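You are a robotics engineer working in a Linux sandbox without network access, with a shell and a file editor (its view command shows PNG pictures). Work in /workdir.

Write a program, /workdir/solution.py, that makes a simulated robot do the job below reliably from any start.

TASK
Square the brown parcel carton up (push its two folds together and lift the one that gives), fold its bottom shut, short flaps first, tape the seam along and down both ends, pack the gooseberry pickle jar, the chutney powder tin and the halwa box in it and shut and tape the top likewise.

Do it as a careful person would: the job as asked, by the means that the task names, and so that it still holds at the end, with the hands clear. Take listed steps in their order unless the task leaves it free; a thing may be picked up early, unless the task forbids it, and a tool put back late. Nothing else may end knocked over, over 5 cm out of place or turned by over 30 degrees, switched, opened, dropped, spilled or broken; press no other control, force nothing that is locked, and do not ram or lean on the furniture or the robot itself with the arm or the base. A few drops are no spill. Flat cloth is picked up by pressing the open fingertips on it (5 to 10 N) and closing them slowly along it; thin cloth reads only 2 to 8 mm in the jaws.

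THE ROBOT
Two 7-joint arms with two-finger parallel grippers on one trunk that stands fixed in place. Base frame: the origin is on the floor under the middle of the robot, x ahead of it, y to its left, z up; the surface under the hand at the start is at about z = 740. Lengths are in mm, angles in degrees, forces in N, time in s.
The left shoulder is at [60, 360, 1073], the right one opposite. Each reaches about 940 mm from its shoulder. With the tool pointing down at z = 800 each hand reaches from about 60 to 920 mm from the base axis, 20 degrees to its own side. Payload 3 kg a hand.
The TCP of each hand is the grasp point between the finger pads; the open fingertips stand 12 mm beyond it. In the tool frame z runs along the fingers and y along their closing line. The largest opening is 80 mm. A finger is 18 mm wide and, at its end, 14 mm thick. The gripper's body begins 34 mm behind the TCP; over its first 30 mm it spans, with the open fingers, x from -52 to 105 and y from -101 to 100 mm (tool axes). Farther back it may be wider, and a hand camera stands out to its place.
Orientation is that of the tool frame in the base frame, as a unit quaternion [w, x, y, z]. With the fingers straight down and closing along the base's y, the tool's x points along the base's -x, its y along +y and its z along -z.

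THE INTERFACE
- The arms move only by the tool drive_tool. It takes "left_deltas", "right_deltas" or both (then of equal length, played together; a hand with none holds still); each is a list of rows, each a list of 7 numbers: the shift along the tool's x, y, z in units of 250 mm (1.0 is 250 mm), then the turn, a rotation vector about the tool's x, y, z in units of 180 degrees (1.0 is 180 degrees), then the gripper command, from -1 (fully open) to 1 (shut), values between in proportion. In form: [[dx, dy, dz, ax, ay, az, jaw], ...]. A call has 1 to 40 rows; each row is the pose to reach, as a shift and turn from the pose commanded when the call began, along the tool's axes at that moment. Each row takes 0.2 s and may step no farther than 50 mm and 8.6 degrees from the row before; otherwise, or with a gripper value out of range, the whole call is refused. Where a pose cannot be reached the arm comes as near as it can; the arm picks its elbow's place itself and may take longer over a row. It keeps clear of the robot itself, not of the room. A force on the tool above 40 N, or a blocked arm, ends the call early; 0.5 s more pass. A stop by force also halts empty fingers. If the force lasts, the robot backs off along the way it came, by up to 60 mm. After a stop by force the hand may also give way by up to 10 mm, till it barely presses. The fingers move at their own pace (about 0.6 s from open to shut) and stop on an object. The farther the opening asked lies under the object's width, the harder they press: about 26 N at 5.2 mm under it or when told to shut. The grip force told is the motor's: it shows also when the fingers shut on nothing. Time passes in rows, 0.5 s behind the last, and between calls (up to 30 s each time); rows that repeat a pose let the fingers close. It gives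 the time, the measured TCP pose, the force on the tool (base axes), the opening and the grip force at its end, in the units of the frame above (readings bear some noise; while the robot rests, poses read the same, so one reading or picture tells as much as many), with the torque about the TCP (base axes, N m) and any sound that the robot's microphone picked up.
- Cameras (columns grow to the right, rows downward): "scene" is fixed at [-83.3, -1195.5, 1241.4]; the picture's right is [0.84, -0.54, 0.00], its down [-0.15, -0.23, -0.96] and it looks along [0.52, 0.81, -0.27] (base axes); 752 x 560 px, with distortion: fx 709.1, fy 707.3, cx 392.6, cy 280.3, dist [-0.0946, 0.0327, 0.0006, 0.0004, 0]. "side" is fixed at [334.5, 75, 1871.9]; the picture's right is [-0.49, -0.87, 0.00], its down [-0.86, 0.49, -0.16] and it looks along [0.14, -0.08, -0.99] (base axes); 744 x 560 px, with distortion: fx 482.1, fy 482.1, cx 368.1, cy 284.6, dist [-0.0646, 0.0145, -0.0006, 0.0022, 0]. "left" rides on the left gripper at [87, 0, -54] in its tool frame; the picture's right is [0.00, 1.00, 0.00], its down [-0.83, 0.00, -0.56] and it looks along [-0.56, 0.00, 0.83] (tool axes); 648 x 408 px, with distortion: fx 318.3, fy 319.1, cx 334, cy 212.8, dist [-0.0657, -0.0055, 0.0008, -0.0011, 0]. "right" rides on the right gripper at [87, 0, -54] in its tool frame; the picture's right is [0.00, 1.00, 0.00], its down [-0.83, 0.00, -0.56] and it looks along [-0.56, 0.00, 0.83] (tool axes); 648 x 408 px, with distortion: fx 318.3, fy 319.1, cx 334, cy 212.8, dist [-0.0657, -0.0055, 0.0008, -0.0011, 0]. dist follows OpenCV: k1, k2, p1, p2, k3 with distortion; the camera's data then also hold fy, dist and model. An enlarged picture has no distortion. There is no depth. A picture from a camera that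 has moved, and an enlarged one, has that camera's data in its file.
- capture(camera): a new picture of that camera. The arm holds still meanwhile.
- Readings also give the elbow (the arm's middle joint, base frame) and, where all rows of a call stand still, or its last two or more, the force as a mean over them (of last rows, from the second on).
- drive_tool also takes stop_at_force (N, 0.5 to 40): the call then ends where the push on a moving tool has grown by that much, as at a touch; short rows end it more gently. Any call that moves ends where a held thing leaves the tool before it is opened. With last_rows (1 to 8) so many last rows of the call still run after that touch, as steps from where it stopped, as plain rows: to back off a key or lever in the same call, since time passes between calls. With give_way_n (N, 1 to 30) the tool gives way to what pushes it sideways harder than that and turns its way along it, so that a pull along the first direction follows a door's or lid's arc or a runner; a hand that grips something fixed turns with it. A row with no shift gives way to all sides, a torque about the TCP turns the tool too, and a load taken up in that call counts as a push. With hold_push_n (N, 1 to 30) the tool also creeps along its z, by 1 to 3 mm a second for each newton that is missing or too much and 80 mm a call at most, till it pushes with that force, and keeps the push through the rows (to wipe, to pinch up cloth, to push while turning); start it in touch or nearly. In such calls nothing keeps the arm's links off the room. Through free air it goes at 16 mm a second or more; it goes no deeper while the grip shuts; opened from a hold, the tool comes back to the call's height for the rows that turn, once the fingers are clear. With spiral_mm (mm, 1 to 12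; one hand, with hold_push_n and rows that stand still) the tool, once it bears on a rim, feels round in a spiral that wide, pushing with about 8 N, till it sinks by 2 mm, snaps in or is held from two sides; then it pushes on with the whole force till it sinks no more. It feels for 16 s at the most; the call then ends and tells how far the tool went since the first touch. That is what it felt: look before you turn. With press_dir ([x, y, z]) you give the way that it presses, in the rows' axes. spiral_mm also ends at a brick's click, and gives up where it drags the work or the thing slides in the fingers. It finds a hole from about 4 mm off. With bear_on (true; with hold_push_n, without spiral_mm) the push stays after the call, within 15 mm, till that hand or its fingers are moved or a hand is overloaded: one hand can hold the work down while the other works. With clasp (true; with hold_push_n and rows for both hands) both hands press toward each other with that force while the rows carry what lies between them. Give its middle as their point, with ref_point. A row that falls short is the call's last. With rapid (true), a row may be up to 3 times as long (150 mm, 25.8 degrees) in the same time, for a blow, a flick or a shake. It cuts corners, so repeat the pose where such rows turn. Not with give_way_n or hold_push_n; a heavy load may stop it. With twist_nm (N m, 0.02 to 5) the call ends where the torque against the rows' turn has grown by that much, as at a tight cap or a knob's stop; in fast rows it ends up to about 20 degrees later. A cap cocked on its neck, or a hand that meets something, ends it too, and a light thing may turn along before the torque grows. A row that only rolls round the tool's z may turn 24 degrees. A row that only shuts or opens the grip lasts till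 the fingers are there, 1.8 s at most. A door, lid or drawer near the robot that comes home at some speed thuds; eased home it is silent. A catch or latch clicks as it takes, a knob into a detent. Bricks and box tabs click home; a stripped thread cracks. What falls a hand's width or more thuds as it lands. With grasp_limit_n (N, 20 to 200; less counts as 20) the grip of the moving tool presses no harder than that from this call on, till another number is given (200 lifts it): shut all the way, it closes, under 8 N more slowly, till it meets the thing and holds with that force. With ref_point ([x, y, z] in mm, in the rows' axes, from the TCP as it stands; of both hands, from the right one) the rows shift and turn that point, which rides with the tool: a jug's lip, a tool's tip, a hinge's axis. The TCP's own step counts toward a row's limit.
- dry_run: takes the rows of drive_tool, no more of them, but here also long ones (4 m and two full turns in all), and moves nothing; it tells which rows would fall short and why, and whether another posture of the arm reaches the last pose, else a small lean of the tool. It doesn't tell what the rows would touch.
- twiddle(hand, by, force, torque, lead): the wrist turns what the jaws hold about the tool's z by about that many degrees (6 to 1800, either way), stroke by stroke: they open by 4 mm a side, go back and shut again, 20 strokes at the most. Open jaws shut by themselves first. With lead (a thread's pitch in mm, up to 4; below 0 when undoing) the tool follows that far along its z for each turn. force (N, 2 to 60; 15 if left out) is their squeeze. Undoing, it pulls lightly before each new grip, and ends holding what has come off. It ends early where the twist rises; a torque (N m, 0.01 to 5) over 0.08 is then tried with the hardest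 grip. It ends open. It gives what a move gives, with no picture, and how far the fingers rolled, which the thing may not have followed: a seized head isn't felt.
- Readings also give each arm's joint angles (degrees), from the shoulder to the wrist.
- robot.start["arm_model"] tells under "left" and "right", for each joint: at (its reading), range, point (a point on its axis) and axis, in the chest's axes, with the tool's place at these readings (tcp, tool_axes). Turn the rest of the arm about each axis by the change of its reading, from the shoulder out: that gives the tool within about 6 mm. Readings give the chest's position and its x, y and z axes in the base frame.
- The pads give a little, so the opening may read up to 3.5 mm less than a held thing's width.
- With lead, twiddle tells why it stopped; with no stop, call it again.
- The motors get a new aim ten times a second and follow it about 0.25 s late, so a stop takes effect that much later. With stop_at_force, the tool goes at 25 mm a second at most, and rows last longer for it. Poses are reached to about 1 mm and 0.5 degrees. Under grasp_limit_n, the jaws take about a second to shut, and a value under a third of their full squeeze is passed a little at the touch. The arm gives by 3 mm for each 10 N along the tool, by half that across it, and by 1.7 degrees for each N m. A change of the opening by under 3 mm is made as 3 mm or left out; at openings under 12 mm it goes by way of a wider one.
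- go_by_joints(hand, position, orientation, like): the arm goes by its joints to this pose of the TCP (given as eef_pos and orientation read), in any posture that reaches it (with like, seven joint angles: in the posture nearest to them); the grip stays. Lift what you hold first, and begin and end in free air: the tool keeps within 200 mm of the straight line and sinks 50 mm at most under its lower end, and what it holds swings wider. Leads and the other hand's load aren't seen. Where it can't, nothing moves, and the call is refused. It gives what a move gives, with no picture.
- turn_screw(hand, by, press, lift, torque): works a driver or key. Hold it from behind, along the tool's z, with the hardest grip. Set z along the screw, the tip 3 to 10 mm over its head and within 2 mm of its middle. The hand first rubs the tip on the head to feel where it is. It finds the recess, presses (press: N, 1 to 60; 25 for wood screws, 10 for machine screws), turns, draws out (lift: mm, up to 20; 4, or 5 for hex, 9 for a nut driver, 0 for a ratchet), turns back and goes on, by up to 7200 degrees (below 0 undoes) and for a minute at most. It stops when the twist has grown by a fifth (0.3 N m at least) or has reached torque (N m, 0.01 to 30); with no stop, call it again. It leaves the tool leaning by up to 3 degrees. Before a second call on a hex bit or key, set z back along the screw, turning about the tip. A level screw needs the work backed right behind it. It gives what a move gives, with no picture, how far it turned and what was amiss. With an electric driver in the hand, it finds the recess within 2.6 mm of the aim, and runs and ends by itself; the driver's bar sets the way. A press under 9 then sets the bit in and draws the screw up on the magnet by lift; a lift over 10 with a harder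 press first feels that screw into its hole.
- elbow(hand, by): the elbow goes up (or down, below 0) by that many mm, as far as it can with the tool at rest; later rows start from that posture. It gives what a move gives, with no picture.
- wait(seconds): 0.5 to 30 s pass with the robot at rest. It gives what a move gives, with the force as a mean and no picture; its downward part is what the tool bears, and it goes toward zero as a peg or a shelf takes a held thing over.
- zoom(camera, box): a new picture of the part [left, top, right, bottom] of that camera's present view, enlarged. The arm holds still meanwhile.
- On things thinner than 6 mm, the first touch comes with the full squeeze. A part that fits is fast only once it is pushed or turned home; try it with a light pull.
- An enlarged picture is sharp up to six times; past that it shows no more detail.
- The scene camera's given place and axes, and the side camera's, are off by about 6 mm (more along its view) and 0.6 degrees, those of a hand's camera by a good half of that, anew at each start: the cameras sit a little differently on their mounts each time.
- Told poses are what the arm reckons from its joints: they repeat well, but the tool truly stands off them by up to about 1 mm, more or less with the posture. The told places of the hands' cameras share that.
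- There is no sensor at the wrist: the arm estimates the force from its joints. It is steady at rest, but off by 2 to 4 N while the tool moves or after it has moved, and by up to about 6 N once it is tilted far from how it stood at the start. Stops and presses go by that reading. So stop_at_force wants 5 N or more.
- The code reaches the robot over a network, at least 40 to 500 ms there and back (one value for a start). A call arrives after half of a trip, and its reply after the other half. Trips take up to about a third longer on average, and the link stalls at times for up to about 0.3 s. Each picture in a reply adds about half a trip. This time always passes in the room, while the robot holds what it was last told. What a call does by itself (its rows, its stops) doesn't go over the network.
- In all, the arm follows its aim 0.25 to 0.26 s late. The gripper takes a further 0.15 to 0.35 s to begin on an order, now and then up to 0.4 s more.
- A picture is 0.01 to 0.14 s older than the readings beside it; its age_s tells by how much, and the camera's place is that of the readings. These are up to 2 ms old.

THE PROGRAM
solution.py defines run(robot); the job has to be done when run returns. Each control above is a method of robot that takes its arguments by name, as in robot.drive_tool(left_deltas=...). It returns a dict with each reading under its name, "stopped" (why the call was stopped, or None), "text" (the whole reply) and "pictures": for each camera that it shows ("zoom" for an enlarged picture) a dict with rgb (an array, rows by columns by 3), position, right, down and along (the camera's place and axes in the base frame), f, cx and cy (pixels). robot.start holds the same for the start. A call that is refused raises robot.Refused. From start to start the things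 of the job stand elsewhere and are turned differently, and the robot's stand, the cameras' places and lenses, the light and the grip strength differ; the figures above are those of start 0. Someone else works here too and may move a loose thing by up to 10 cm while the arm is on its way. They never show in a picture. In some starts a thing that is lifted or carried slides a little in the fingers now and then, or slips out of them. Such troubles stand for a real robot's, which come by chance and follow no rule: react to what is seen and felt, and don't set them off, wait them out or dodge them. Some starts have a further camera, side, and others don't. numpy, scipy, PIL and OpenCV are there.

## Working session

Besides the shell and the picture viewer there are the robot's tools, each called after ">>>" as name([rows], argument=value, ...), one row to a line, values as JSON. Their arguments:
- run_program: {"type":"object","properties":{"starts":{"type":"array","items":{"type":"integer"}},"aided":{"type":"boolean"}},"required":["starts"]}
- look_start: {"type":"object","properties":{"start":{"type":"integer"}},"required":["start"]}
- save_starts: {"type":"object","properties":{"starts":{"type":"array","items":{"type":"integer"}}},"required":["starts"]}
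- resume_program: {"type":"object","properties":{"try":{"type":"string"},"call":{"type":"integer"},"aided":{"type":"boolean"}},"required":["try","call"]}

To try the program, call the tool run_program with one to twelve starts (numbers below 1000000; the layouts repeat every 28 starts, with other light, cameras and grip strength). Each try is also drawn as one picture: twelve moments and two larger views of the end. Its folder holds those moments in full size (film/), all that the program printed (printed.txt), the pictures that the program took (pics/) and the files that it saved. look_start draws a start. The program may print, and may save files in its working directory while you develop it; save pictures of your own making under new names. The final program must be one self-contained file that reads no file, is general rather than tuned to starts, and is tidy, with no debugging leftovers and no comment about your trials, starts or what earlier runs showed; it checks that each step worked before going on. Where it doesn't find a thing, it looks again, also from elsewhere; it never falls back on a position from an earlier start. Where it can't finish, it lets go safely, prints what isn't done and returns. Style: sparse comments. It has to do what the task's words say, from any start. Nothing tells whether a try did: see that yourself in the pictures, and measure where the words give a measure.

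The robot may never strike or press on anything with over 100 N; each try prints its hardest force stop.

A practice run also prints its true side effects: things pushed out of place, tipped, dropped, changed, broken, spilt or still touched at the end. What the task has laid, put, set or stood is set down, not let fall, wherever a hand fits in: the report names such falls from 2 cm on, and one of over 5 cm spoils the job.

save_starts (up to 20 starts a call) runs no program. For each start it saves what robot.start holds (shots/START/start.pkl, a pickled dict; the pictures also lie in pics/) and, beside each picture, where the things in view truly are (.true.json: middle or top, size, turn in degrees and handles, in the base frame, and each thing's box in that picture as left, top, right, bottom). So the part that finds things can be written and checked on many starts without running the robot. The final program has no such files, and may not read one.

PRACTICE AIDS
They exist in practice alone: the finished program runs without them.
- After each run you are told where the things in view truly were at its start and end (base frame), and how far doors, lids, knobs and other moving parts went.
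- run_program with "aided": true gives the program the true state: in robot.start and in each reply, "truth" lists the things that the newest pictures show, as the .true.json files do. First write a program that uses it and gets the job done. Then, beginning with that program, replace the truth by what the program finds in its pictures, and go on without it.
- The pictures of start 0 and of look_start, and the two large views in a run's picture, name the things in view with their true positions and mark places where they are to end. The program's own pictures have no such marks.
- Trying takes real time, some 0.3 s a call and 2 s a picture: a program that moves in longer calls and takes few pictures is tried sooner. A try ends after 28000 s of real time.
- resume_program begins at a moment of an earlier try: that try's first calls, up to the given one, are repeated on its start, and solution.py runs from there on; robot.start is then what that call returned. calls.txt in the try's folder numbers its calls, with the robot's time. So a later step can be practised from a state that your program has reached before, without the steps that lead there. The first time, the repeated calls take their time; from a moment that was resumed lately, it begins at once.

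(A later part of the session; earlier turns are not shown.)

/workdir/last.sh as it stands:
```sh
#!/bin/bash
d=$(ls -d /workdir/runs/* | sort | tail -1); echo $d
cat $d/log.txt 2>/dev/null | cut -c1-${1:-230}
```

```bash
cd /workdir; cat p/38_models.py p/40_eyes.py
```

```text
# ---------------------------------------------------------------- the things

@dataclasses.dataclass
class Carton:
    """spot is the middle of the lowest wall while the carton lies, and of its footprint once it stands.

    angle is that of its corners. short and long tell how far the near (or upper) flaps are folded in;
    the flaps of the other end are either straight or shut.
    """
    spot: Spot
    angle: float = 2.0
    standing: bool = False
    shut: bool = False
    short: float = 0.0
    long: float = 0.0

    @property
    def foot(self):
        return 53 if self.shut else 121

    @property
    def hinge(self):
        return 99 if self.shut else 168

    def middle(self):
        return self.spot if self.standing else self.spot.moved(70 * cosd(self.angle))

    def panels(self):
        """Middles, axes and half sizes of the walls and flaps."""
        rise = V(cosd(self.angle), 0, sind(self.angle))
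        core, aside = 70 * rise + 3.3 * UP, np.cross(Y, rise)
        found = []
        for middle, across, inward, width, depth, fold in (
                (core - 70 * rise, X, UP, 100, 51, self.long), (core + 70 * rise, X, -UP, 100, 51, self.long),
                (core - 100 * X, rise, aside, 70, 47, self.short), (core + 100 * X, rise, -aside, 70, 47, self.short)):
            middle = middle - 1.7 * inward
            found.append((middle, (across, Y, inward), (width, 50, 1.7)))
            for end, bent in ((-Y, fold), (Y, 90 * self.shut)):
                along = end * cosd(bent) + inward * sind(bent)
                found.append((middle + end * depth + along * 35, (across, along, np.cross(across, along)), (width - 0.5, 35, 1.7)))
        middles, axes, halves = (np.array(part, float) for part in zip(*found))
        turn = rot(UP, self.spot.yaw)
        if self.standing:
            middles, turn = middles - core - Y * self.foot, turn @ rot(-X, 90)
        return self.spot.c + middles @ turn.T, axes @ turn.T, halves


@dataclasses.dataclass
class Item:
    spot: Spot
    top: float


def disc(radius, s=0.0, n=0.0, z=0.0, count=24):
    """Points on a circle, each with its outward normal."""
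    normals = np.array([heading(a) for a in np.arange(count) * 360 / count])
    return np.hstack([V(s, n, z) + radius * normals, normals])


def oblong(half_s, half_n, s=0.0, n=0.0, z=0.0):
    """Points on a rectangle's sides, each with its outward normal."""
    return np.array([(*(V(s, n, z) + sign * normal * out + along * t), *(sign * normal))
                     for normal, out, along, half in ((X, half_s, Y, half_n), (Y, half_n, X, half_s)) for sign in (-1, 1)
                     for t in np.linspace(5 - half, half - 5, int(half / 3))])


@dataclasses.dataclass
class Kind:
    colour: str
    rim: np.ndarray
    height: float
    width: float
    yaws: tuple = (0,)

    def outline(self, spot):
        return cv2.convexHull((self.rim[:, :3] @ rot(UP, spot.yaw).T + spot.c)[:, :2].astype(np.float32))[:, 0]


ITEMS = HALWA, JAR, TIN = 'halwa box', 'gooseberry pickle jar', 'chutney powder tin'
KINDS = {HALWA: Kind('orange', oblong(40, 20), 60, 40, tuple(range(0, 180, 10))),
         JAR: Kind('yellow', disc(27), 68, 54), TIN: Kind('yellow', disc(27.5), 70, 55)}
GUN_RIM = np.vstack([disc(37.5, 36.5, 11.3, 54), oblong(63, 11.5, -90, -17.2, 43)])
GUN_ROLL = disc(45, 36.5, 11.3, 54)[:, :3]


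# ---------------------------------------------------------------- vision

def chroma(rgb):
    red, green, blue = np.moveaxis(np.log(rgb + 4.0), -1, 0)
    return blue - red, green - (red + blue) / 2


def opened(mask, size):
    return cv2.morphologyEx(mask.astype(np.uint8), cv2.MORPH_OPEN, np.ones((size, size), np.uint8)) > 0


class View:
    """One picture of a hand's camera. Colours are told by how they differ from the table's."""

    def __init__(self, hand, picture, mount):
        self.hand, self.rgb = hand, picture['rgb'].astype(np.float32)
        self.told = np.array(picture['position'], float), np.column_stack([picture[k] for k in ('right', 'down', 'along')])
        self.lens = np.array([[picture['f'], 0, picture['cx']], [0, picture.get('fy', picture['f']), picture['cy']], [0, 0, 1]])
        self.distortion = np.array(picture.get('dist', np.zeros(5)), float)
        self.remount(mount)
        smooth = cv2.GaussianBlur(self.rgb, (0, 0), 0.8)
        cool, green = chroma(smooth)
        light = smooth.mean(-1)
        table = (cool > 0.1) & (cool < 0.6) & (green > 0.02) & (light > 50)
        if table.mean() > 0.02:
            cool, green = cool - np.median(cool[table]), green - np.median(green[table])
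        else:
            cool, green = cool - 0.27, green - 0.06
        warm = (cool < -0.6) & (green > -0.1) & (light > 22)
        self.green = green
        self.masks = {'table': (cool > -0.16) & (cool < 0.3) & (green > -0.05) & (green < 0.1) & (light > 25),
                      'blue': (cool > 0.4) & (light > 25), 'card': warm & (green < 0.26),
                      'orange': warm & (cool < -1.1) & (green < 0.2), 'yellow': warm & (green > 0.22)}

    def remount(self, mount):
        """Correct the told place of the camera by a shift and a turn in its own axes."""
        self.origin = self.told[0] + self.told[1] @ mount[:3]
        self.axes = self.told[1] @ cv2.Rodrigues(np.radians(mount[3:]))[0]

    def pixels(self, points):
        local = (points - self.origin) @ self.axes
        depth = np.maximum(local[..., 2], 1e-3)
        x, y = np.clip(local[..., 0] / depth, -1.4, 1.4), np.clip(local[..., 1] / depth, -1.4, 1.4)
        (k1, k2, p1, p2), r = self.distortion[:4], x * x + y * y
        gain = 1 + k1 * r + k2 * r * r
        x, y = x * gain + 2 * p1 * x * y + p2 * (r + 2 * x * x), y * gain + p1 * (r + 2 * y * y) + 2 * p2 * x * y
        return np.stack([x * self.lens[0, 0] + self.lens[0, 2], y * self.lens[1, 1] + self.lens[1, 2]], -1)

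    def sights(self, pixels):
        """Directions of the pixels in the camera's axes."""
        if not len(pixels):
            return np.empty((0, 3))
        flat = cv2.undistortPoints(np.array(pixels, float)[:, None], self.lens, self.distortion)[:, 0]
        sights = np.column_stack([flat, np.ones(len(flat))])
        return sights / np.linalg.norm(sights, axis=1, keepdims=True)

    @staticmethod
    def read(image, pixels):
        """Values of the image at the pixels; NaN outside it."""
        where = np.moveaxis(pixels[..., ::-1], -1, 0)
        if image.ndim == 3:
            return np.stack([View.read(image[..., i], pixels) for i in range(3)], -1)
        return map_coordinates(image.astype(np.float32), where, order=1, cval=np.nan)

    def share(self, colour, points):
        return self.read(self.masks[colour], self.pixels(points))

    def card_edge(self):
        """Pixels, to a fraction, where card borders on the table."""
        card, table = (self.masks[colour].astype(np.float32) for colour in ('card', 'table'))
        field = cv2.GaussianBlur(card - table, (0, 0), 1.5)
        inner = field > 0
        rows, columns = np.nonzero(inner & (cv2.erode(inner.astype(np.uint8), np.eye(3, dtype=np.uint8) | 1) == 0))
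        pixels = np.column_stack([columns, rows]).astype(float)
        inward = np.column_stack([g[rows, columns] for g in np.gradient(field)[::-1]])
        inward /= np.linalg.norm(inward, axis=1, keepdims=True) + 1e-9
        keep = (self.read(card, pixels + 2 * inward) > 0.9) & (self.read(table, pixels - 4 * inward) > 0.9)
        pixels, inward, offsets = pixels[keep], inward[keep], np.arange(-4, 2.1, 0.5)
        profile = self.read(self.rgb[..., 0] - self.rgb[..., 2], pixels[:, None] + offsets[:, None] * inward[:, None])
        level = np.clip((profile - profile[:, :1]) / (profile[:, -1:] - profile[:, :1] + 1e-6), 0, 1)
        return pixels + (offsets[-1] + 0.25 - 0.5 * level.sum(1))[:, None] * inward


def miss_distance(origin, rays, panels):
    """By how much each ray passes the nearest panel; negative where it meets one."""
    middles, axes, halves = panels
    along = np.einsum('rk,pak->rpa', rays, axes)
    start = np.einsum('pk,pak->pa', origin - middles, axes)
    a, b = np.roll(along, 1, 2), np.roll(along, 2, 2)
    apart = abs(np.roll(start, 1, 1) * b - np.roll(start, 2, 1) * a) - np.roll(halves, 1, 1) * abs(b) - np.roll(halves, 2, 1) * abs(a)
    return (apart / (np.hypot(a, b) + 1e-9)).max(2).min(1)


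def set_out(points, places):
    """The points of a thing at each of the places (x, y, yaw)."""
    c, s = np.cos(np.radians(places[:, 2:])), np.sin(np.radians(places[:, 2:]))
    x, y, z = points[:, 0], points[:, 1], points[:, 2]
    return np.stack([places[:, :1] + c * x - s * y, places[:, 1:2] + s * x + c * y, np.broadcast_to(TABLE + z, (len(places), len(z)))], -1)


def places_about(spot, reach, step, yaws):
    offsets = np.arange(-(reach // step), reach // step + 1) * step
    return np.array([(spot.c[0] + x, spot.c[1] + y, yaw) for x in offsets for y in offsets for yaw in yaws], float)


def likeness(views, colour, inside, outside, places):
    """How well the colour covers the points inside, and spares those outside, with the thing at each place."""
    scores = np.full((len(views), len(places)), np.nan)
    for score, view in zip(scores, views):
        middle = view.share(colour, set_out(inside[::len(inside) // 4], places))
        score[np.isfinite(middle).all(1)] = 0
        likely = np.nansum(middle, 1) > 1
        covered, spilt = (view.share(colour, set_out(points, places[likely])) for points in (inside, outside))
        score[likely] = np.where(np.isfinite(covered).mean(1) > 0.7, np.nan_to_num(covered, nan=0.5).mean(1)
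                                 - np.nan_to_num(spilt).sum(1) / max(1, len(outside)), np.nan)
    return np.nansum(scores, 0) / np.maximum(np.isfinite(scores).sum(0), min(2, len(views)) * 0.65)


def match(views, colour, rim, z, places):
    """Scores of the places for a coloured top face with this rim."""
    inside, outside = (np.vstack([rim[:, :3] + rim[:, 3:] * d for d in ds]) + UP * z for ds in ((-4, -11), (9,)))
    return likeness(views, colour, inside, outside, places)


def trace(views, rim, spot, z, free_height=False):
    """Fit the rim to the colour edges beside it. Returns the place, the height and the share of edges that agree."""
    state = V(*spot.c[:2], spot.yaw, z)

    def posed(state):
        turn = rot(UP, state[2])
        return rim[:, :3] @ turn.T + V(state[0], state[1], TABLE + state[3]), rim[:, 3:] @ turn.T

    def misses(state):
        points, normals = posed(state)
        out = []
        for view, chosen, rays in edges:
            hits = view.origin + rays * ((points[chosen, 2] - view.origin[2]) / rays[:, 2])[:, None]
            out.append(((hits - points[chosen]) * normals[chosen]).sum(1))
        return np.concatenate(out + [(state - first) * V(0.01, 0.01, 0.02, 0.05 if free_height else 50)])

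    first = state
    for reach in (8, 5, 3):
        points, normals = posed(state)
        offsets, edges = np.arange(-reach, reach + 0.1, 0.25), []
        for view in views:
            pixels = view.pixels(points[:, None] + offsets[:, None] * normals[:, None])
            change = gaussian_filter1d(view.read(view.rgb, pixels), 3, axis=1, order=1, mode='nearest')
            strength = np.linalg.norm(change, axis=2) * (1 - 0.4 * (offsets / reach) ** 2)
            facing = ((view.origin - points) * normals).sum(1) / (view.origin[2] - points[:, 2])
            chosen = np.flatnonzero(np.isfinite(strength).all(1) & (facing < 0.1))
            edges.append((view, chosen, view.sights(pixels[chosen, strength[chosen].argmax(1)]) @ view.axes.T))
        state = least_squares(misses, state, loss='cauchy', f_scale=0.8).x
    left = abs(misses(state)[:-4])
    return Spot(*state[:3]), state[3], float((left < 1.5).sum() / max(len(left), 0.4 * len(rim)))


class Eyes:
    def __init__(self, rig, ground):
        self.rig, self.ground = rig, ground
        self.mounts = {h: np.zeros(6) for h in HANDS}

    def take(self, hands=HANDS):
        self.rig.send('wait', seconds=0.5)
        return [View(h, self.rig.robot.capture(camera=h)['pictures'][h], self.mounts[h]) for h in hands]

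    @staticmethod
    def seek_carton(views, guess, reach, turn):
        """The guess, moved to where card best covers it."""
        middles, axes, halves = dataclasses.replace(guess, spot=Spot(0, 0, 0)).panels()
        inside = np.vstack([middles + (axes[:, 0] * (halves[:, :1] - 4) * a + axes[:, 1] * (halves[:, 1:2] - 4) * b)
                            for a, b in ((0, 0), (-1, -1), (-1, 1), (1, -1), (1, 1), (0, -1), (0, 1))]) - TABLE * UP
        spot = guess.spot
        for step, turn_step in ((20, 8), (6, 2)):
            places = places_about(spot, reach, step, spot.yaw + np.arange(-(turn // turn_step), turn // turn_step + 1) * turn_step)
            away = np.linalg.norm(places - V(*guess.spot.c[:2], guess.spot.yaw), axis=1)
            spot, reach, turn = Spot(*places[np.argmax(likeness(views, 'card', inside, inside[:0], places) - 5e-5 * away)]), 18, 6
        return dataclasses.replace(guess, spot=spot)

    def fit_carton(self, views, guess, slack, calibrate=False):
        """Fit the carton's silhouette; slack is how far angle, short and long may be off. Also returns the share that agrees."""
        data = []
        for view in views:
            rows, columns = np.nonzero(cv2.erode(view.masks['table'].astype(np.uint8), np.ones((5, 5), np.uint8))[::7, ::7])
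            edge, bare = view.sights(view.card_edge()[::2]), view.sights(7 * np.column_stack([columns, rows]))
            data.append([sights[miss_distance(view.origin, sights @ view.axes.T, guess.panels()) < near]
                         for sights, near in ((edge, 45), (bare, 25))])
        first = np.r_[guess.spot.c[:2], guess.spot.yaw, guess.angle, guess.short, guess.long, np.zeros(12 * calibrate)]
        spread = np.r_[100, 100, 30, slack, np.tile([2.5, 2.5, 2.5, 0.25, 0.25, 0.25], 2 * calibrate)]

        def carton(state):
            return dataclasses.replace(guess, spot=Spot(*state[:3]), angle=state[3], short=state[4], long=state[5])

        def misses(state):
            panels, edges, bare = carton(state).panels(), [], []
            for view, sights in zip(views, data):
                if calibrate:
                    view.remount(state[6:].reshape(2, 6)[HANDS.index(view.hand)])
                edges.append(miss_distance(view.origin, sights[0] @ view.axes.T, panels))
                bare.append(np.minimum(miss_distance(view.origin, sights[1] @ view.axes.T, panels), 0))
            return np.concatenate(edges), np.concatenate(bare)

        def costs(state, scale):
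            miss = np.concatenate(misses(state))
            return np.r_[scale * np.sign(miss) * np.sqrt(np.log1p((miss / scale) ** 2)), 4 * (state - first) / spread]

        state = first
        for scale in (6, 1.5):
            state = least_squares(costs, state, args=(scale,), x_scale=np.minimum(spread, 2), diff_step=None, max_nfev=15).x
        edges, bare = misses(state)
        if calibrate:
            self.mounts = dict(zip(HANDS, state[6:].reshape(2, 6)))
        good, bad = (abs(edges) < 3).sum(), 3 * (bare < -4).sum() + ((abs(edges) > 3) & (edges < 12)).sum()
        return carton(state), float(good / max(good + bad, 60))

    def carton(self, views, guess, slack=(15, 20, 20)):
        """The carton as seen, or None."""
        found, agreeing = self.fit_carton(views, guess, slack)
        if agreeing < 0.85:
            found, agreeing = max((found, agreeing), self.fit_carton(views, self.seek_carton(views, guess, 140, 48), slack),
                                  key=lambda fit: fit[1])
        self.agreeing = agreeing  #dev
        return found if agreeing > 0.6 else None

    @staticmethod
    def gun(views, about, reach, yaws):
        places = places_about(about, reach, 8, yaws)
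        inside = GUN_RIM[:, :3] - 7 * GUN_RIM[:, 3:]
        scores = likeness(views, 'blue', inside, inside[:0], places) * likeness(views, 'card', GUN_ROLL, inside[:0], places)
        spot, _, agreeing = trace(views, GUN_RIM, Spot(*places[scores.argmax()]), 0)
        print('gun', scores.max(), agreeing)  #dev
        return spot if scores.max() > 0.35 and agreeing > 0.4 else None

    @staticmethod
    def item(views, name, about, reach, others=()):
        """The item near the spot about, or None; others are the spots of items that are not meant."""
        kind = KINDS[name]
        places = places_about(about, reach, 5, kind.yaws)
        for other in others:
            places = places[np.linalg.norm(places[:, :2] - other.c[:2], axis=1) > 35]
        scores = match(views, kind.colour, kind.rim, kind.height + 6, places)
        best = np.argmax(scores - 0.15 / reach * np.linalg.norm(places[:, :2] - about.c[:2], axis=1))
        spot, top, agreeing = trace(views, kind.rim, Spot(*places[best]), kind.height + 6, len(views) > 1)
        top = kind.height + 8 * (top > kind.height + 3.5)
        spot, _, agreeing = trace(views, kind.rim, spot, top)
        print('item', name, scores[best], agreeing)  #dev
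        return Item(spot, top) if scores[best] > 0.4 and agreeing > 0.5 else None

    def items(self, views):
        """All items that can be found. The jar's lid is the greener of the two."""
        found = {}
        for name in KINDS:
            item = self.item(views, name, Spot(600, 160, 0), 300, [other.spot for other in found.values()])
            if item:
                found[name] = item
        if JAR in found and TIN in found:
            def green(item):
                lid = disc(16)[:, :3] + item.spot.at(0, 0, item.top)
                return np.nanmedian([view.read(view.green, view.pixels(lid)) for view in views])

            found[TIN], found[JAR] = sorted((found[JAR], found[TIN]), key=green)
        return found

    def map_table(self, views, carton, gun, items):
        """Enter the table's edges and whatever else stands on it in the map."""
        ground, points = self.ground, self.ground.points()
        free = opened(np.any([view.share('table', points) > 0.9 for view in views], 0), 4)
        flat = ground.fill([rectangle(carton.spot, (-112, 252), (-133, 133))])
        labels = cv2.connectedComponents((free | flat).astype(np.uint8))[1]
        free &= labels == labels[flat][0]
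        ground.table = ground.distance(ground.fill([cv2.boxPoints(cv2.minAreaRect(points[free][:, :2].astype(np.float32)))]))
        ground.mark('gun', 58, gun_outlines(gun))
        for name, item in items.items():
            ground.mark(name, item.top, [KINDS[name].outline(item.spot)])
        rest = opened((ground.table < -12) & ~free & ~flat & (ground.things['gun'][1] > 25), 4)
        tall = opened(rest & (np.min([ground.things[name][1] for name in items], 0) > 70), 9)
        ground.things['low'] = 8, ground.distance(rest)
        ground.things['tall'] = 130, ground.distance(tall)
        ground.things['high'] = 270, np.maximum(ground.distance(tall), 70 - ground.distance(free))
```

```bash
cd /workdir; cat p/45_layout.py p/50_job.py
```

```text
# ---------------------------------------------------------------- choice of places

ORIGIN = Spot(0, 0, 0)


def swept(way, gun=False):
    """Spheres around the hands at all waypoints."""
    solids = {'left': HAND, 'right': np.vstack([HAND, GUN]) if gun else HAND}
    return np.vstack([placed(solids[h], k[h]) for k in way for h in HANDS if k[h]])


def moved_to(solid, spot):
    return placed(solid, (spot.c - TABLE * UP, rot(UP, spot.yaw)))


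def short_of(value, wanted):
    return max(0.0, wanted - value) ** 2 / wanted


def route_between(a, b, lag=1.0, count=7):
    """Places from a to b; with a lag over 1 the turning comes late."""
    return [Spot(*(a.c + (b.c - a.c) * t)[:2], a.yaw + wrap(b.yaw - a.yaw) * t ** lag) for t in np.linspace(0, 1, count)]


def choose_work(ground):
    """Where the standing carton is folded, taped and packed."""
    foot = dotted(rectangle(ORIGIN, (-104, 104), (-74, 74)))
    stand = dotted(rectangle(ORIGIN, (-130, 130), (-80, 80)))
    early = np.vstack([swept(spreading_way(ORIGIN)), swept(turning_way(ORIGIN, ORIGIN.moved(40))),
                       swept(sum(taping_way(ORIGIN, 174).values(), []), gun=True)])
    late = np.vstack([swept(sum(creasing_way(ORIGIN, 99, 0), [])), swept(folding_way(ORIGIN, 99, True)),
                      swept(sum(taping_way(ORIGIN, 106).values(), []), gun=True)])

    def cost(spot, aside):
        x, y = spot.c[:2]
        room = min(ground.clearance(moved_to(stand, spot)), ground.clearance(moved_to(early, spot), ['gun']),
                   ground.clearance(moved_to(late, spot), ['gun', *ITEMS]))
        far = np.interp(x, [520, 590], [1, 5])
        return (short_of(room, 25) + 0.5 * short_of(ground.support(moved_to(foot, spot)), 15) + 0.05 * abs(x - 490) + max(0, x - 590)
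                + far * (0.03 * abs(y + 110) + 0.3 * abs(aside)))

    # The farther off the carton stands, the more it has to be turned for the right hand to reach behind it.
    places = [(Spot(x, y, np.interp(x, [470, 530, 590], [242, 236, 228]) + aside), aside)
              for x in range(450, 611, 10) for y in range(-200, -59, 10) for aside in (-8, -4, 0, 4)]
    return min(places, key=lambda place: cost(*place))[0]


def choose_squaring(ground, flat, work):
    """The route along which the flat carton is slid to where there is room to square it and stand it up."""
    outline = dotted(rectangle(ORIGIN, (-102, 242), (-121, 121)), 3)
    base = dotted(rectangle(ORIGIN, (-100, 240), (-51, 51)))
    hands = swept(opening_way(ORIGIN) + bending_way(ORIGIN.moved(60), 40))
    lying = dotted(rectangle(ORIGIN, (-100, 130), (-121, 121)), 3)
    at_present = min(ground.clearance(moved_to(outline, flat)), 12)

    def at_rest(spot):
        x, y = spot.c[:2]
        carried = min(ground.clearance(moved_to(lying, s)) for s in route_between(spot.moved(135), work, count=4)[:3])
        shift = np.linalg.norm(spot.c - flat.c) + 2 * abs(wrap(spot.yaw - flat.yaw))
        awkward = (max(0, 470 - x) + max(0, x - 620) + max(0, y - 10) + max(0, np.interp(x, [500, 600], [-170, -110]) - y)
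                   + 2 * max(0, abs(wrap(spot.yaw - 270)) - 8))
        return (short_of(min(ground.clearance(moved_to(hands, spot)), carried), 25) + 0.25 * awkward
                + 3 * short_of(ground.support(moved_to(base, spot)), 12) + 0.02 * shift + 3 * (shift > 0))

    def on_the_way(route):
        return 3 * max(0, at_present - min(ground.clearance(moved_to(outline, s)) for s in route))

    spots = [flat] + [Spot(x, y, yaw) for x in range(440, 681, 15) for y in range(-200, 41, 10) for yaw in range(254, 295, 8)]
    rated = sorted(((at_rest(spot), spot) for spot in spots), key=lambda r: r[0])[:150]
    routes = [(cost, route_between(flat, spot, lag, 13)) for cost, spot in rated for lag in (1, 2.5, 0.4)]
    return min(routes, key=lambda r: r[0] + on_the_way(r[1]))[1]


def choose_turning(ground, work):
    """Where the carton is turned over."""
    def cost(spot):
        room = ground.clearance(swept(turning_way(work, spot)), ['gun'])
        return short_of(room, 25) + 0.04 * np.linalg.norm(spot.c - work.c) + 0.3 * abs(spot.yaw - 265)

    return min((Spot(*work.at(s)[:2], yaw) for s in range(-40, 91, 10) for yaw in (257, 265, 273)), key=cost)


def choose_parking(ground, home, busy):
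    """A place for the gun, as near its own as can be, that is clear of the solid busy."""
    def cost(spot):
        trial = Ground()
        trial.mark('gun', 58, gun_outlines(spot))
        outline = dotted(rectangle(spot, (-100, 154), (-63, 63)))
        return (short_of(trial.clearance(busy), 25) + 3 * short_of(min(ground.support(outline), ground.clearance(outline, ['gun'])), 15)
                + 0.03 * np.linalg.norm(spot.c - home.c))

    return min((Spot(*home.c[:2] + V(dx, dy), home.yaw) for dx in range(-60, 61, 30) for dy in range(0, -241, -20)), key=cost)


# ---------------------------------------------------------------- the job

# Where each item goes in the carton (s, n), the heading of the hand's camera from e, and the hand's lean.
PLACES = {HALWA: (0, 0, -119, 0), JAR: (63, -10, 180, 20), TIN: (-63, 10, 0, 20)}


class Job:
    def __init__(self, robot):
        self.ground = Ground()
        self.rig = Rig(robot, self.ground)
        self.eyes = Eyes(self.rig, self.ground)
        self.carton = self.gun = self.gun_home = self.work = self.turning = None
        self.items = {}

    def steps(self):
        return [('find the things', self.find_things), ('make room for the carton', self.make_room),
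                ('push the carton open', self.push_open), ('square the carton', self.square),
                ('stand the carton on its top', self.stand_up), ('fold the short bottom flaps', self.fold_short),
                ('fold the long bottom flaps', self.fold_long), ('tape the bottom', self.tape),
                ('turn the carton over', self.turn_over), ('stand the carton on its bottom', self.stand_up),
                ('spread the top flaps', self.spread), *((f'pack the {name}', functools.partial(self.pack, name)) for name in ITEMS),
                ('fold the short top flaps', self.fold_short), ('fold the long top flaps', self.fold_long),
                ('tape the top', self.tape)]

    def look(self, **expected):
        """Find the carton from above, where it is expected to be."""
        guess = dataclasses.replace(self.carton, **expected)
        self.rig.enter([perch_key(guess.middle())], guess.middle())
        self.carton = self.eyes.carton(self.eyes.take(), guess)
        if not self.carton:
            raise Failed('the carton is not to be seen')

    def do(self, way):
        self.rig.enter(way, self.carton.middle())
        self.rig.follow(way[1:])

    def find_things(self):
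        rig, eyes = self.rig, self.eyes
        for x in (330, 400, 270):
            rig.follow([survey_key(x)])
            views = eyes.take()
            guess = eyes.seek_carton(views, Carton(Spot(550, -120, 280)), 260, 88)
            for look in (near_key, perch_key):
                rig.follow([look(guess.middle())])
                views += eyes.take()
            self.carton, agreeing = eyes.fit_carton(views, guess, (0.3, 0.1, 0.1), calibrate=True)
            self.gun, self.items = eyes.gun(views, Spot(580, -480, 0), 240, range(-48, 73, 8)), eyes.items(views)
            if agreeing > 0.85 and self.gun and len(self.items) == len(ITEMS):
                break
        else:
            raise Failed('the carton, the tape gun or an item is not to be seen')
        eyes.map_table(views, self.carton, self.gun, self.items)
        self.gun_home, self.work = self.gun, choose_work(self.ground)

    def make_room(self):
        route = choose_squaring(self.ground, self.carton.spot, self.work)
        if np.linalg.norm(route[-1].c - route[0].c) > 0 or route[-1].yaw != route[0].yaw:
            self.do(dragging_way(route))
            self.look(spot=route[-1])

    def push_open(self):
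        self.do(opening_way(self.carton.spot))
        self.look(spot=self.carton.spot.moved(60), angle=40)

    def square(self):
        self.do(bending_way(self.carton.spot, self.carton.angle))
        self.look(spot=self.carton.spot.moved(75), angle=62)

    def stand_up(self):
        ways = {h: standing_way(self.carton.spot, self.carton.angle, self.work, self.carton.foot, h) for h in HANDS}
        hand = max(HANDS, key=lambda h: self.rig.ease(h, sum(ways[h], [])))
        approach, carry, retreat = ways[hand]
        self.do(approach + carry + retreat)
        self.look(spot=self.work, standing=True, angle=max(72, self.carton.angle))

    def fold_short(self):
        box, hinge = self.carton.spot, self.carton.hinge
        depth = -7 if hinge > 120 else -3
        approach, press, retreat = creasing_way(box, hinge, depth)
        self.rig.enter(approach + press + retreat, box)
        self.rig.follow(approach[1:])
        for _ in range(8):
            if self.rig.follow(press, stop_at_force=18):
                break
            self.rig.follow(retreat[:1] + approach[-1:])
        self.rig.follow(retreat)
        self.look(angle=90, short=55)

    def fold_long(self):
        self.do(folding_way(self.carton.spot, self.carton.hinge, self.carton.long < -25))
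        self.look(long=46, short=55)

    def find_gun(self):
        """Bring the right hand over the gun, wherever it lies now."""
        for _ in range(4):
            self.rig.enter([over_gun(self.gun)] + sum(gripping_way(self.gun), []), self.carton.spot)
            views = self.eyes.take(['right'])
            gun = self.eyes.gun(views, self.gun, 32, self.gun.yaw + np.arange(-16, 17, 4))
            if gun:
                self.gun = gun
                return self.ground.mark('gun', 58, gun_outlines(gun))
            for x in (330, 420):
                self.rig.enter([survey_key(x)], Spot(x, -100, 0))
                views += self.eyes.take()
            self.gun = self.eyes.gun(views, self.gun, 280, range(0, 360, 8)) or self.gun
        raise Failed('the tape gun is not to be seen')

    def take_gun(self):
        for _ in range(5):
            self.find_gun()
            grip, lift = gripping_way(self.gun)
            try:
                self.rig.follow(grip)
                if 18 < self.rig.opening('right') < 26:
                    self.rig.follow(lift)
                    self.rig.load['right'] = GUN
                    return
            except Blocked:
                pass
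            p, R, _ = self.rig.aim['right']
            self.rig.follow([key(right=(p, R, 50)), key(right=(V(*p[:2], TABLE + 250), R))])
        raise Failed('the tape gun cannot be gripped')

    def put_gun(self, spot):
        lower = [key(right=gun_pose(spot, 330, 17)), key(right=gun_pose(spot, 60, 17), step=25), key(right=gun_pose(spot, 1, 17), step=6)]
        self.rig.enter(lower, self.carton.spot)
        self.rig.follow(lower)
        self.rig.follow([key(right=jaws(gun_pose(spot, 1, 17), 56)), key(right=gun_pose(spot, 250, 17))])
        self.rig.load['right'], self.gun = None, spot
        self.ground.mark('gun', 58, gun_outlines(spot))

    def tape(self):
        box, bottom = self.carton.spot, self.carton.hinge > 120
        stages = taping_way(box, self.carton.hinge + 6)
        whole = sum(stages.values(), [])
        self.take_gun()
        self.rig.enter(whole, box)
        for name, way in stages.items():
            self.rig.heard = ''
            self.rig.follow(way)
            print(name, self.rig.heard)  #dev
        parking = self.gun_home
        if bottom:
            self.turning = choose_turning(self.ground, box)
            parking = choose_parking(self.ground, self.gun_home, swept(turning_way(box, self.turning)))
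        self.put_gun(parking)
        self.look(long=90, short=90)

    def turn_over(self):
        self.do(turning_way(self.carton.spot, self.turning))
        self.look(spot=self.turning.moved(0, 35), standing=False, shut=True, short=0, long=0)

    def spread(self):
        self.do(spreading_way(self.carton.spot))
        self.look(long=-58)

    def pack(self, name):
        item, box, views = self.items[name], self.carton.spot, []
        for aside in (-35, 35):
            above = [key(jaws(item_pose(Spot(*item.spot.c[:2] + V(-10, aside), 180), item.top + 130, 0), 80))]
            self.rig.follow(above) if views else self.rig.enter(above, box)
            views += self.eyes.take(['left'])
        item = self.eyes.item(views, name, item.spot, 20)
        s, n, facing, lean = PLACES[name]
        goal = Spot(*box.at(s, n)[:2], box.yaw + facing)
        depth, release = (3, 83) if lean else (5, 67)
        yaws = range(0, 360, 20) if lean else (item.spot.yaw, item.spot.yaw + 180)

        def ways(yaw):
            at = Spot(*item.spot.c[:2], yaw)
            z = item.top - depth
            take = [key(jaws(item_pose(at, z + 170, lean), KINDS[name].width + 20)), key(item_pose(at, z + 30, lean)),
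                    key(item_pose(at, z, lean), step=10), key(jaws(item_pose(at, z, lean), 0))]
            carry = [key(item_pose(at, z + 20, lean), step=10), key(item_pose(at, 265, lean), step=30),
                     key(item_pose(goal, 265, lean), step=35, turn=6), key(item_pose(goal, release + 45, lean), step=25),
                     key(item_pose(goal, release, lean), step=6)]
            leave = [key(jaws(item_pose(goal, release, lean), KINDS[name].width + 9)), key(item_pose(goal, release + 50, lean), step=15),
                     key(item_pose(goal, 265, lean))]
            return take, carry, leave

        def worth(yaw):
            take, carry, _ = ways(yaw)
            postures = self.rig.arms['left'].follow(self.rig.joints('left'), [k['left'] for k in take[:3] + carry[1:]])
            return min(self.ground.clearance(swept(take), [name]), 8) * 3 + min(postures[1], 15) - 0.03 * abs(wrap(yaw - goal.yaw))

        take, carry, leave = ways(max(yaws, key=worth))
        self.rig.enter(take + carry + leave, box)
        self.rig.follow(take[1:], grasp_limit_n=20)
        self.rig.follow(carry)
        self.rig.follow(leave, grasp_limit_n=200)
        del self.ground.things[name]
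        self.look()


def run(robot):
    job = Job(robot)
    for name, step in job.steps():
        step()
```

```bash
cd /workdir; cat dev/m_full.py; echo ------; cat dev/x.py; echo -----; cat dev/build.py; ./last.sh 260 | tail -40
```

```text
def freeze(o):
    if isinstance(o,dict): return {k:freeze(v) for k,v in o.items() if k!='pictures'}
    if isinstance(o,(list,tuple)): return type(o)(freeze(v) for v in o)
    if type(o).__name__ in ('Spot','Carton','Item','Arm','Ground'): return {'__c':type(o).__name__,'d':freeze(o.__dict__)}
    return o
def thaw(o):
    if isinstance(o,dict) and '__c' in o: x=object.__new__(globals()[o['__c']]); x.__dict__.update(thaw(o['d'])); return x
    if isinstance(o,dict): return {k:thaw(v) for k,v in o.items()}
    if isinstance(o,(list,tuple)): return type(o)(thaw(v) for v in o)
    return o
QLOG=[]
class Proxy:
    def __init__(s,robot,n): s.r,s.n,s.start,s.Refused,s.T,s.t,s.shots=robot,n,robot.start,robot.Refused,{},0,[]; s.fresh={}
    def __getattr__(s,name):
        def f(**k):
            s.n+=1
            try: r=getattr(s.r,name)(**k)
            except s.Refused as e: print(f'   #{s.n} REFUSED {name}: {e}',k.get('hand',''),V(*k.get('like',[])).round(),V(*k.get('position',[])).round()); raise
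            s.t=r.get('t',s.t)
            if name in('drive_tool','go_by_joints'): QLOG.append((name,k,{a:b for a,b in r.items() if 'joint a' in a or 'eef' in a or 'orient' in a or a=='stopped'}))
            if name=='dry_run':
                if 'short' in r['text']: print(f'   #{s.n} dry',r['text'][:330].replace('\n',' '))
                return r
            if name=='capture':
                t=tdict(r.get('truth') or []); s.T.update(t); s.fresh.update(t)
                s.shots.append(dict(n=s.n,hand=k['camera'],pic=r['pictures'][k['camera']],truth=t))
            elif name!='wait':
                s.fresh={}
                heard=' '.join(l for l in r['text'].split('\n') if l.startswith('heard'))
                if r['stopped'] or heard and VERBOSE is not None or VERBOSE or name=='go_by_joints':
                    rows=len(k.get('left_deltas') or k.get('right_deltas') or [])
                    print(f"   #{s.n} t{s.t:.0f} {name[:5]} {k.get('hand','')} {rows} L{V(*r['left_ft_force'])} {r['left_grip_width']:.0f} R{V(*r['right_ft_force'])} {r['right_grip_width']:.0f} {heard} {(r['stopped'] or '')[:90]}"+(f" q{V(*r[k['hand']+'_joint angles']).round()}" if 'hand' in k else ''))
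            return r
        return f
def derr(a,b): d=a.c-b.c; return f'({d@b.e:.1f},{d@b.n:.1f},{wrap(a.yaw-b.yaw):.1f})'
def spy(job,px):
    eyes=job.eyes; fit,gun,item=eyes.fit_carton,eyes.gun,eyes.item
    def fit2(views,guess,*a,**k):
        c,q=fit(views,guess,*a,**k); o=f'  #{px.n} fit {cs(c)} q{q:.2f} from{derr(guess.spot,c.spot)}'
        try: t=true_carton(px.fresh,guess); o+=f' err{derr(c.spot,t.spot)} true th{t.angle:.0f} {"up" if t.standing else "ly"} {flaps(px.fresh)}'
        except Exception as e: pass
        px.shots[-1].setdefault('fits',[]).append(freeze((guess,c,q,len(views),dict(eyes.mounts)))); print(o); return c,q
    def gun2(*a,**k):
        g=gun(*a,**k); x=px.fresh.get('blue tape gun')
        print(f'  #{px.n} gun',g and sp(g),x and g and derr(g,Spot(*x['centre'][:2],x['yaw']))); return g
    def item2(views,name,*a,**k):
        i=item(views,name,*a,**k); x=px.fresh.get(name)
        print(f'  #{px.n} {name[:5]}',i and (sp(i.spot),i.top),x and i and (derr(i.spot,Spot(*x['centre'][:2],x['yaw'])),x['foot_top_z'][1]-740)); return i
    eyes.fit_carton,eyes.gun,eyes.item=fit2,gun2,item2
def run(robot):
    first=0; px=Proxy(robot,0); t0=time.time()
    if RESUME:
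        st=pickle.load(open(RESUME,'rb')); first=st['step']; px.n=st['n']; px.start=dict(st['start'],**{k:v for k,v in robot.start.items() if k not in('arm_model',)})
    job=Job(px)
    if RESUME:
        d=thaw(st['job']); job.ground.__dict__.update(d.pop('ground').__dict__); job.__dict__.update(d); job.rig.__dict__.update(thaw(st['rig'])); job.eyes.mounts=st['mounts']
    spy(job,px)
    try:
        for i,(name,step) in enumerate(job.steps()):
            if i<first: continue
            pickle.dump(dict(step=i,n=px.n,start=freeze(px.start),mounts=job.eyes.mounts,job=freeze({k:v for k,v in job.__dict__.items() if k not in('rig','eyes')}),
                             rig=freeze({k:getattr(job.rig,k) for k in('aim','load')})),open(f'state{i}.pkl','wb'))
            if i>LAST: break
            print(f'== {i} {name} #{px.n} t{px.t:.0f} real{time.time()-t0:.0f}'); step()
            if i==0: print('  work',sp(job.work))
    except Exception as e: print(traceback.format_exc()[-700:])
    print(f'== end #{px.n} t{px.t:.0f} real{time.time()-t0:.0f}')
    pickle.dump(px.shots,open('shots2.pkl','wb')); pickle.dump(QLOG,open('qlog.pkl','wb'))
def peek(job,tag='',cams=('side',)):
    px=job.rig.robot; px.fresh={}
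    for c in cams: px.capture(camera=c)
    try: t=true_carton(px.fresh,job.carton); o=f'{derr(t.spot,job.carton.spot)} th{t.angle:.0f} {flaps(px.fresh)}'
    except Exception: o='?'
    print(f'  #{px.n} {tag} {o} L{job.rig.force("left")} {job.rig.opening("left"):.0f} R{job.rig.force("right")} {job.rig.opening("right"):.0f}')
------
def loc(job,h):
    p,R=job.rig.pose(h); b=job.carton.spot
    if h=='right': p=p+R@GUN_IN_HAND.T@V(172.5,-33,0)
    d=p-b.c; return f'({d@b.e:.0f},{d@b.n:.0f},{d[2]:.0f})'
def gunin(job):
    x=job.rig.robot.fresh.get('blue tape gun')
    if not x: return '?'
    p,R=job.rig.pose('right'); G=R@GUN_IN_HAND.T
    return f"c{G.T@(V(*x['centre'])-p)}"+''.join(f" h{G.T@(V(*h['centre'] if isinstance(h,dict) else h)-p)}" for h in (x.get('handles') or []))
def st(job,tag,cams=('right',)):
    b=job.carton.spot; rig=job.rig; px=rig.robot; T=V(*rig.reply['right_torque'])@b.n; w=rig.opening('right'); F={h:V(rig.force(h)@b.e,rig.force(h)@b.n,rig.force(h)[2]) for h in HANDS}; px.fresh={}
    for c in cams: px.capture(camera=c)
    try: t=true_carton(px.fresh,job.carton); o=f'{derr(t.spot,b)} {flaps({k:v for k,v in px.fresh.items() if "back b" in k or "front b" in k})}'
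    except Exception: o=''
    print(f"  #{px.n} {tag} R{loc(job,'right')} FR{F['right']} FL{F['left']} T{T:.2f} w{w:.1f} {gunin(job)} {o} {rig.heard}"); rig.heard=''
def tape(self):
    box=self.carton.spot; rig=self.rig; top=self.carton.hinge+6
    stages=taping_way(box,top); whole=sum(stages.values(),[])
    self.take_gun(); st(self,'lifted'); rig.enter(whole,box)
    rig.follow(stages.pop('ready')); st(self,'ready',('right','side'))
    pickle.dump(dict(pickle.load(open('state7.pkl','rb')),n=rig.robot.n,rig=freeze({k:getattr(rig,k) for k in('aim','load')})),open('stateR.pkl','wb'))
    for s,z in ((-118,-48),(-114,-48),(-111,-48),(-108,-48),(-105,-48),(-102,-48),(-102,-40),(-102,-32),(-102,-24),(-102,-16),(-102,-8),(-125,-8)):
        rig.follow([key(right=roller_pose(box,s,top+z,10),step=4)]); st(self,(s,z))
Job.tape=tape
-----
import sys,glob,re
# build.py final | build.py main.py [skip-prefixes...]
files=sorted(glob.glob('/workdir/p/*.py'))
if sys.argv[1]=='final':
    src=''.join(open(f).read() for f in files); src=''.join(l for l in src.splitlines(True) if '#dev' not in l)
else:
    src=''.join(open(f).read() for f in files if not any('/'+k in f for k in sys.argv[2:]))+open('/workdir/dev/truth.py').read()+open(sys.argv[1]).read()
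compile(src,'solution.py','exec'); open('/workdir/solution.py','w').write(src); print(len(src.splitlines()),'lines')
/workdir/runs/073_start21
== 7 tape the bottom #58 t0 real0
gun 0.9950426816940308 0.9032258064516129
  #62 gun (520.7,-381.3,9.4) (0.5,-1.4,-0.6)
  #65 lifted R(190,321,359) FR[ 0.2  1.4 -6.2] FL[ 0.1  0.4 -0.3] T-0.09 w22.0 c[30.5 17.  -0.1] h[-63.5   0.3   0.5] (1.1,-0.8,-0.1) bb=52 fb=49 
   #66 dry left hand would fall short: row 13, 14, 15, 16, 17, 18, 19, 20, 21, 22, 23, 24 (row 13: joint 3, 7 at its end (1 is at the shoulder); short by 66.0 mm and 4.0 degrees; another posture of the arm reaches the last pose)
   #67 t198 go_by left 0 L[-1.2 -0.8  1.2] 30 R[ 0.6 -0.9 -4.4] 22   q[-46. -10.  54. 135.  10.  80.  28.]
   #68 t200 go_by left 0 L[-0.1  1.  -1.6] 30 R[ 0.1 -0.3 -4.4] 22   q[-44. -30.  32. 139.  26.  76.  41.]
   #69 t202 go_by right 0 L[0.8 1.2 0.8] 30 R[ 2.3  1.4 -3.6] 22   q[-33. -25.  24. 148.  52. 111. -27.]
   #70 t203 go_by right 0 L[-0.9  0.7  0.1] 30 R[ 1.2 -0.3 -5.1] 22   q[-36. -30.  23. 150.  27. 132. -18.]
  #75 ready R(-132,0,130) FR[-2.3 -1.3 -4.8] FL[-0.3  1.9 17.3] T0.14 w22.0 c[30.  17.1  4.9] h[-61.7  -0.3  -9.3] (3.1,-21.9,-3.0) bb=89 fb=90 
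  #77 (-118, -48) R(-121,1,129) FR[-2.8 -0.4 -4.7] FL[-0.7  1.5 17.8] T-0.04 w22.0 c[30.7 17.6  5.1] h[-62.2   0.  -10.1] (3.1,-21.9,-3.0) bb=89 fb=90 
  #79 (-114, -48) R(-116,1,130) FR[-3.7 -0.5 -5.8] FL[-0.6  1.6 17.7] T0.10 w22.0 c[30.2 17.5  4.8] h[-62.6  -0.1 -10.3] (3.1,-21.9,-3.0) bb=89 fb=90 
  #81 (-111, -48) R(-113,1,129) FR[-3.2 -0.2 -6.3] FL[-0.6  1.7 17.3] T0.33 w22.0 c[30.7 17.5  5.2] h[-62.2   0.   -9.9] (3.1,-21.9,-3.0) bb=89 fb=90 
  #83 (-108, -48) R(-110,0,130) FR[-2.9  0.  -6.3] FL[-0.3  1.5 17.6] T0.16 w22.0 c[30.1 17.2  4.8] h[-62.7  -0.1  -9.4] (3.1,-21.9,-3.0) bb=89 fb=90 
  #85 (-105, -48) R(-109,-0,130) FR[-3.3  0.2 -6. ] FL[-0.5  1.5 17.7] T0.43 w22.0 c[30.1 16.9  5. ] h[-61.8   0.2  -9.4] (3.1,-21.9,-3.0) bb=89 fb=90 
  #87 (-102, -48) R(-109,1,130) FR[-5.2 -0.5 -6.3] FL[-0.6  1.4 17.8] T0.55 w22.0 c[30.3 17.3  5.2] h[-62.    0.4  -9.4] (3.2,-22.1,-3.1) bb=89 fb=90 
  #89 (-102, -40) R(-108,2,137) FR[-4.9  0.4 -7.9] FL[-0.4  1.9 17.6] T0.76 w22.0 c[30.  17.6  5.2] h[-62.4  -0.1  -9.8] (3.2,-22.1,-3.1) bb=89 fb=90 
  #91 (-102, -32) R(-108,2,145) FR[-4.8 -0.1 -7.1] FL[-0.1  1.6 17.7] T0.69 w22.0 c[30.2 17.6  5.3] h[-62.2  -0.1  -9.7] (3.2,-22.1,-3.1) bb=89 fb=90 
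  #93 (-102, -24) R(-107,2,153) FR[-4.2  0.2 -7.6] FL[-0.1  1.7 17.3] T0.60 w22.0 c[30.1 18.1  5. ] h[-61.5  -0.8  -9.6] (3.2,-22.1,-3.1) bb=89 fb=90 
  #95 (-102, -16) R(-108,2,161) FR[-3.7  0.3 -8.1] FL[-0.2  1.7 17.4] T0.83 w22.0 c[29.8 17.6  4.4] h[-61.8  -0.7  -9.4] (3.2,-22.1,-3.1) bb=89 fb=90 
  #97 (-102, -8) R(-107,1,170) FR[-3.3 -0.1 -7.2] FL[-0.4  1.4 17.4] T0.64 w22.0 c[30.  17.9  4.6] h[-61.7  -1.  -10.1] (3.2,-22.1,-3.1) bb=89 fb=90 
  #99 (-125, -8) R(-126,0,169) FR[ 1.  -0.6 -4.9] FL[ 0.   1.4 17.7] T0.17 w22.0 c[30.5 17.2  5.5] h[-62.1   0.2  -9.7] (3.2,-22.1,-3.1) bb=89 fb=90 
== end #99 t228 real85
```

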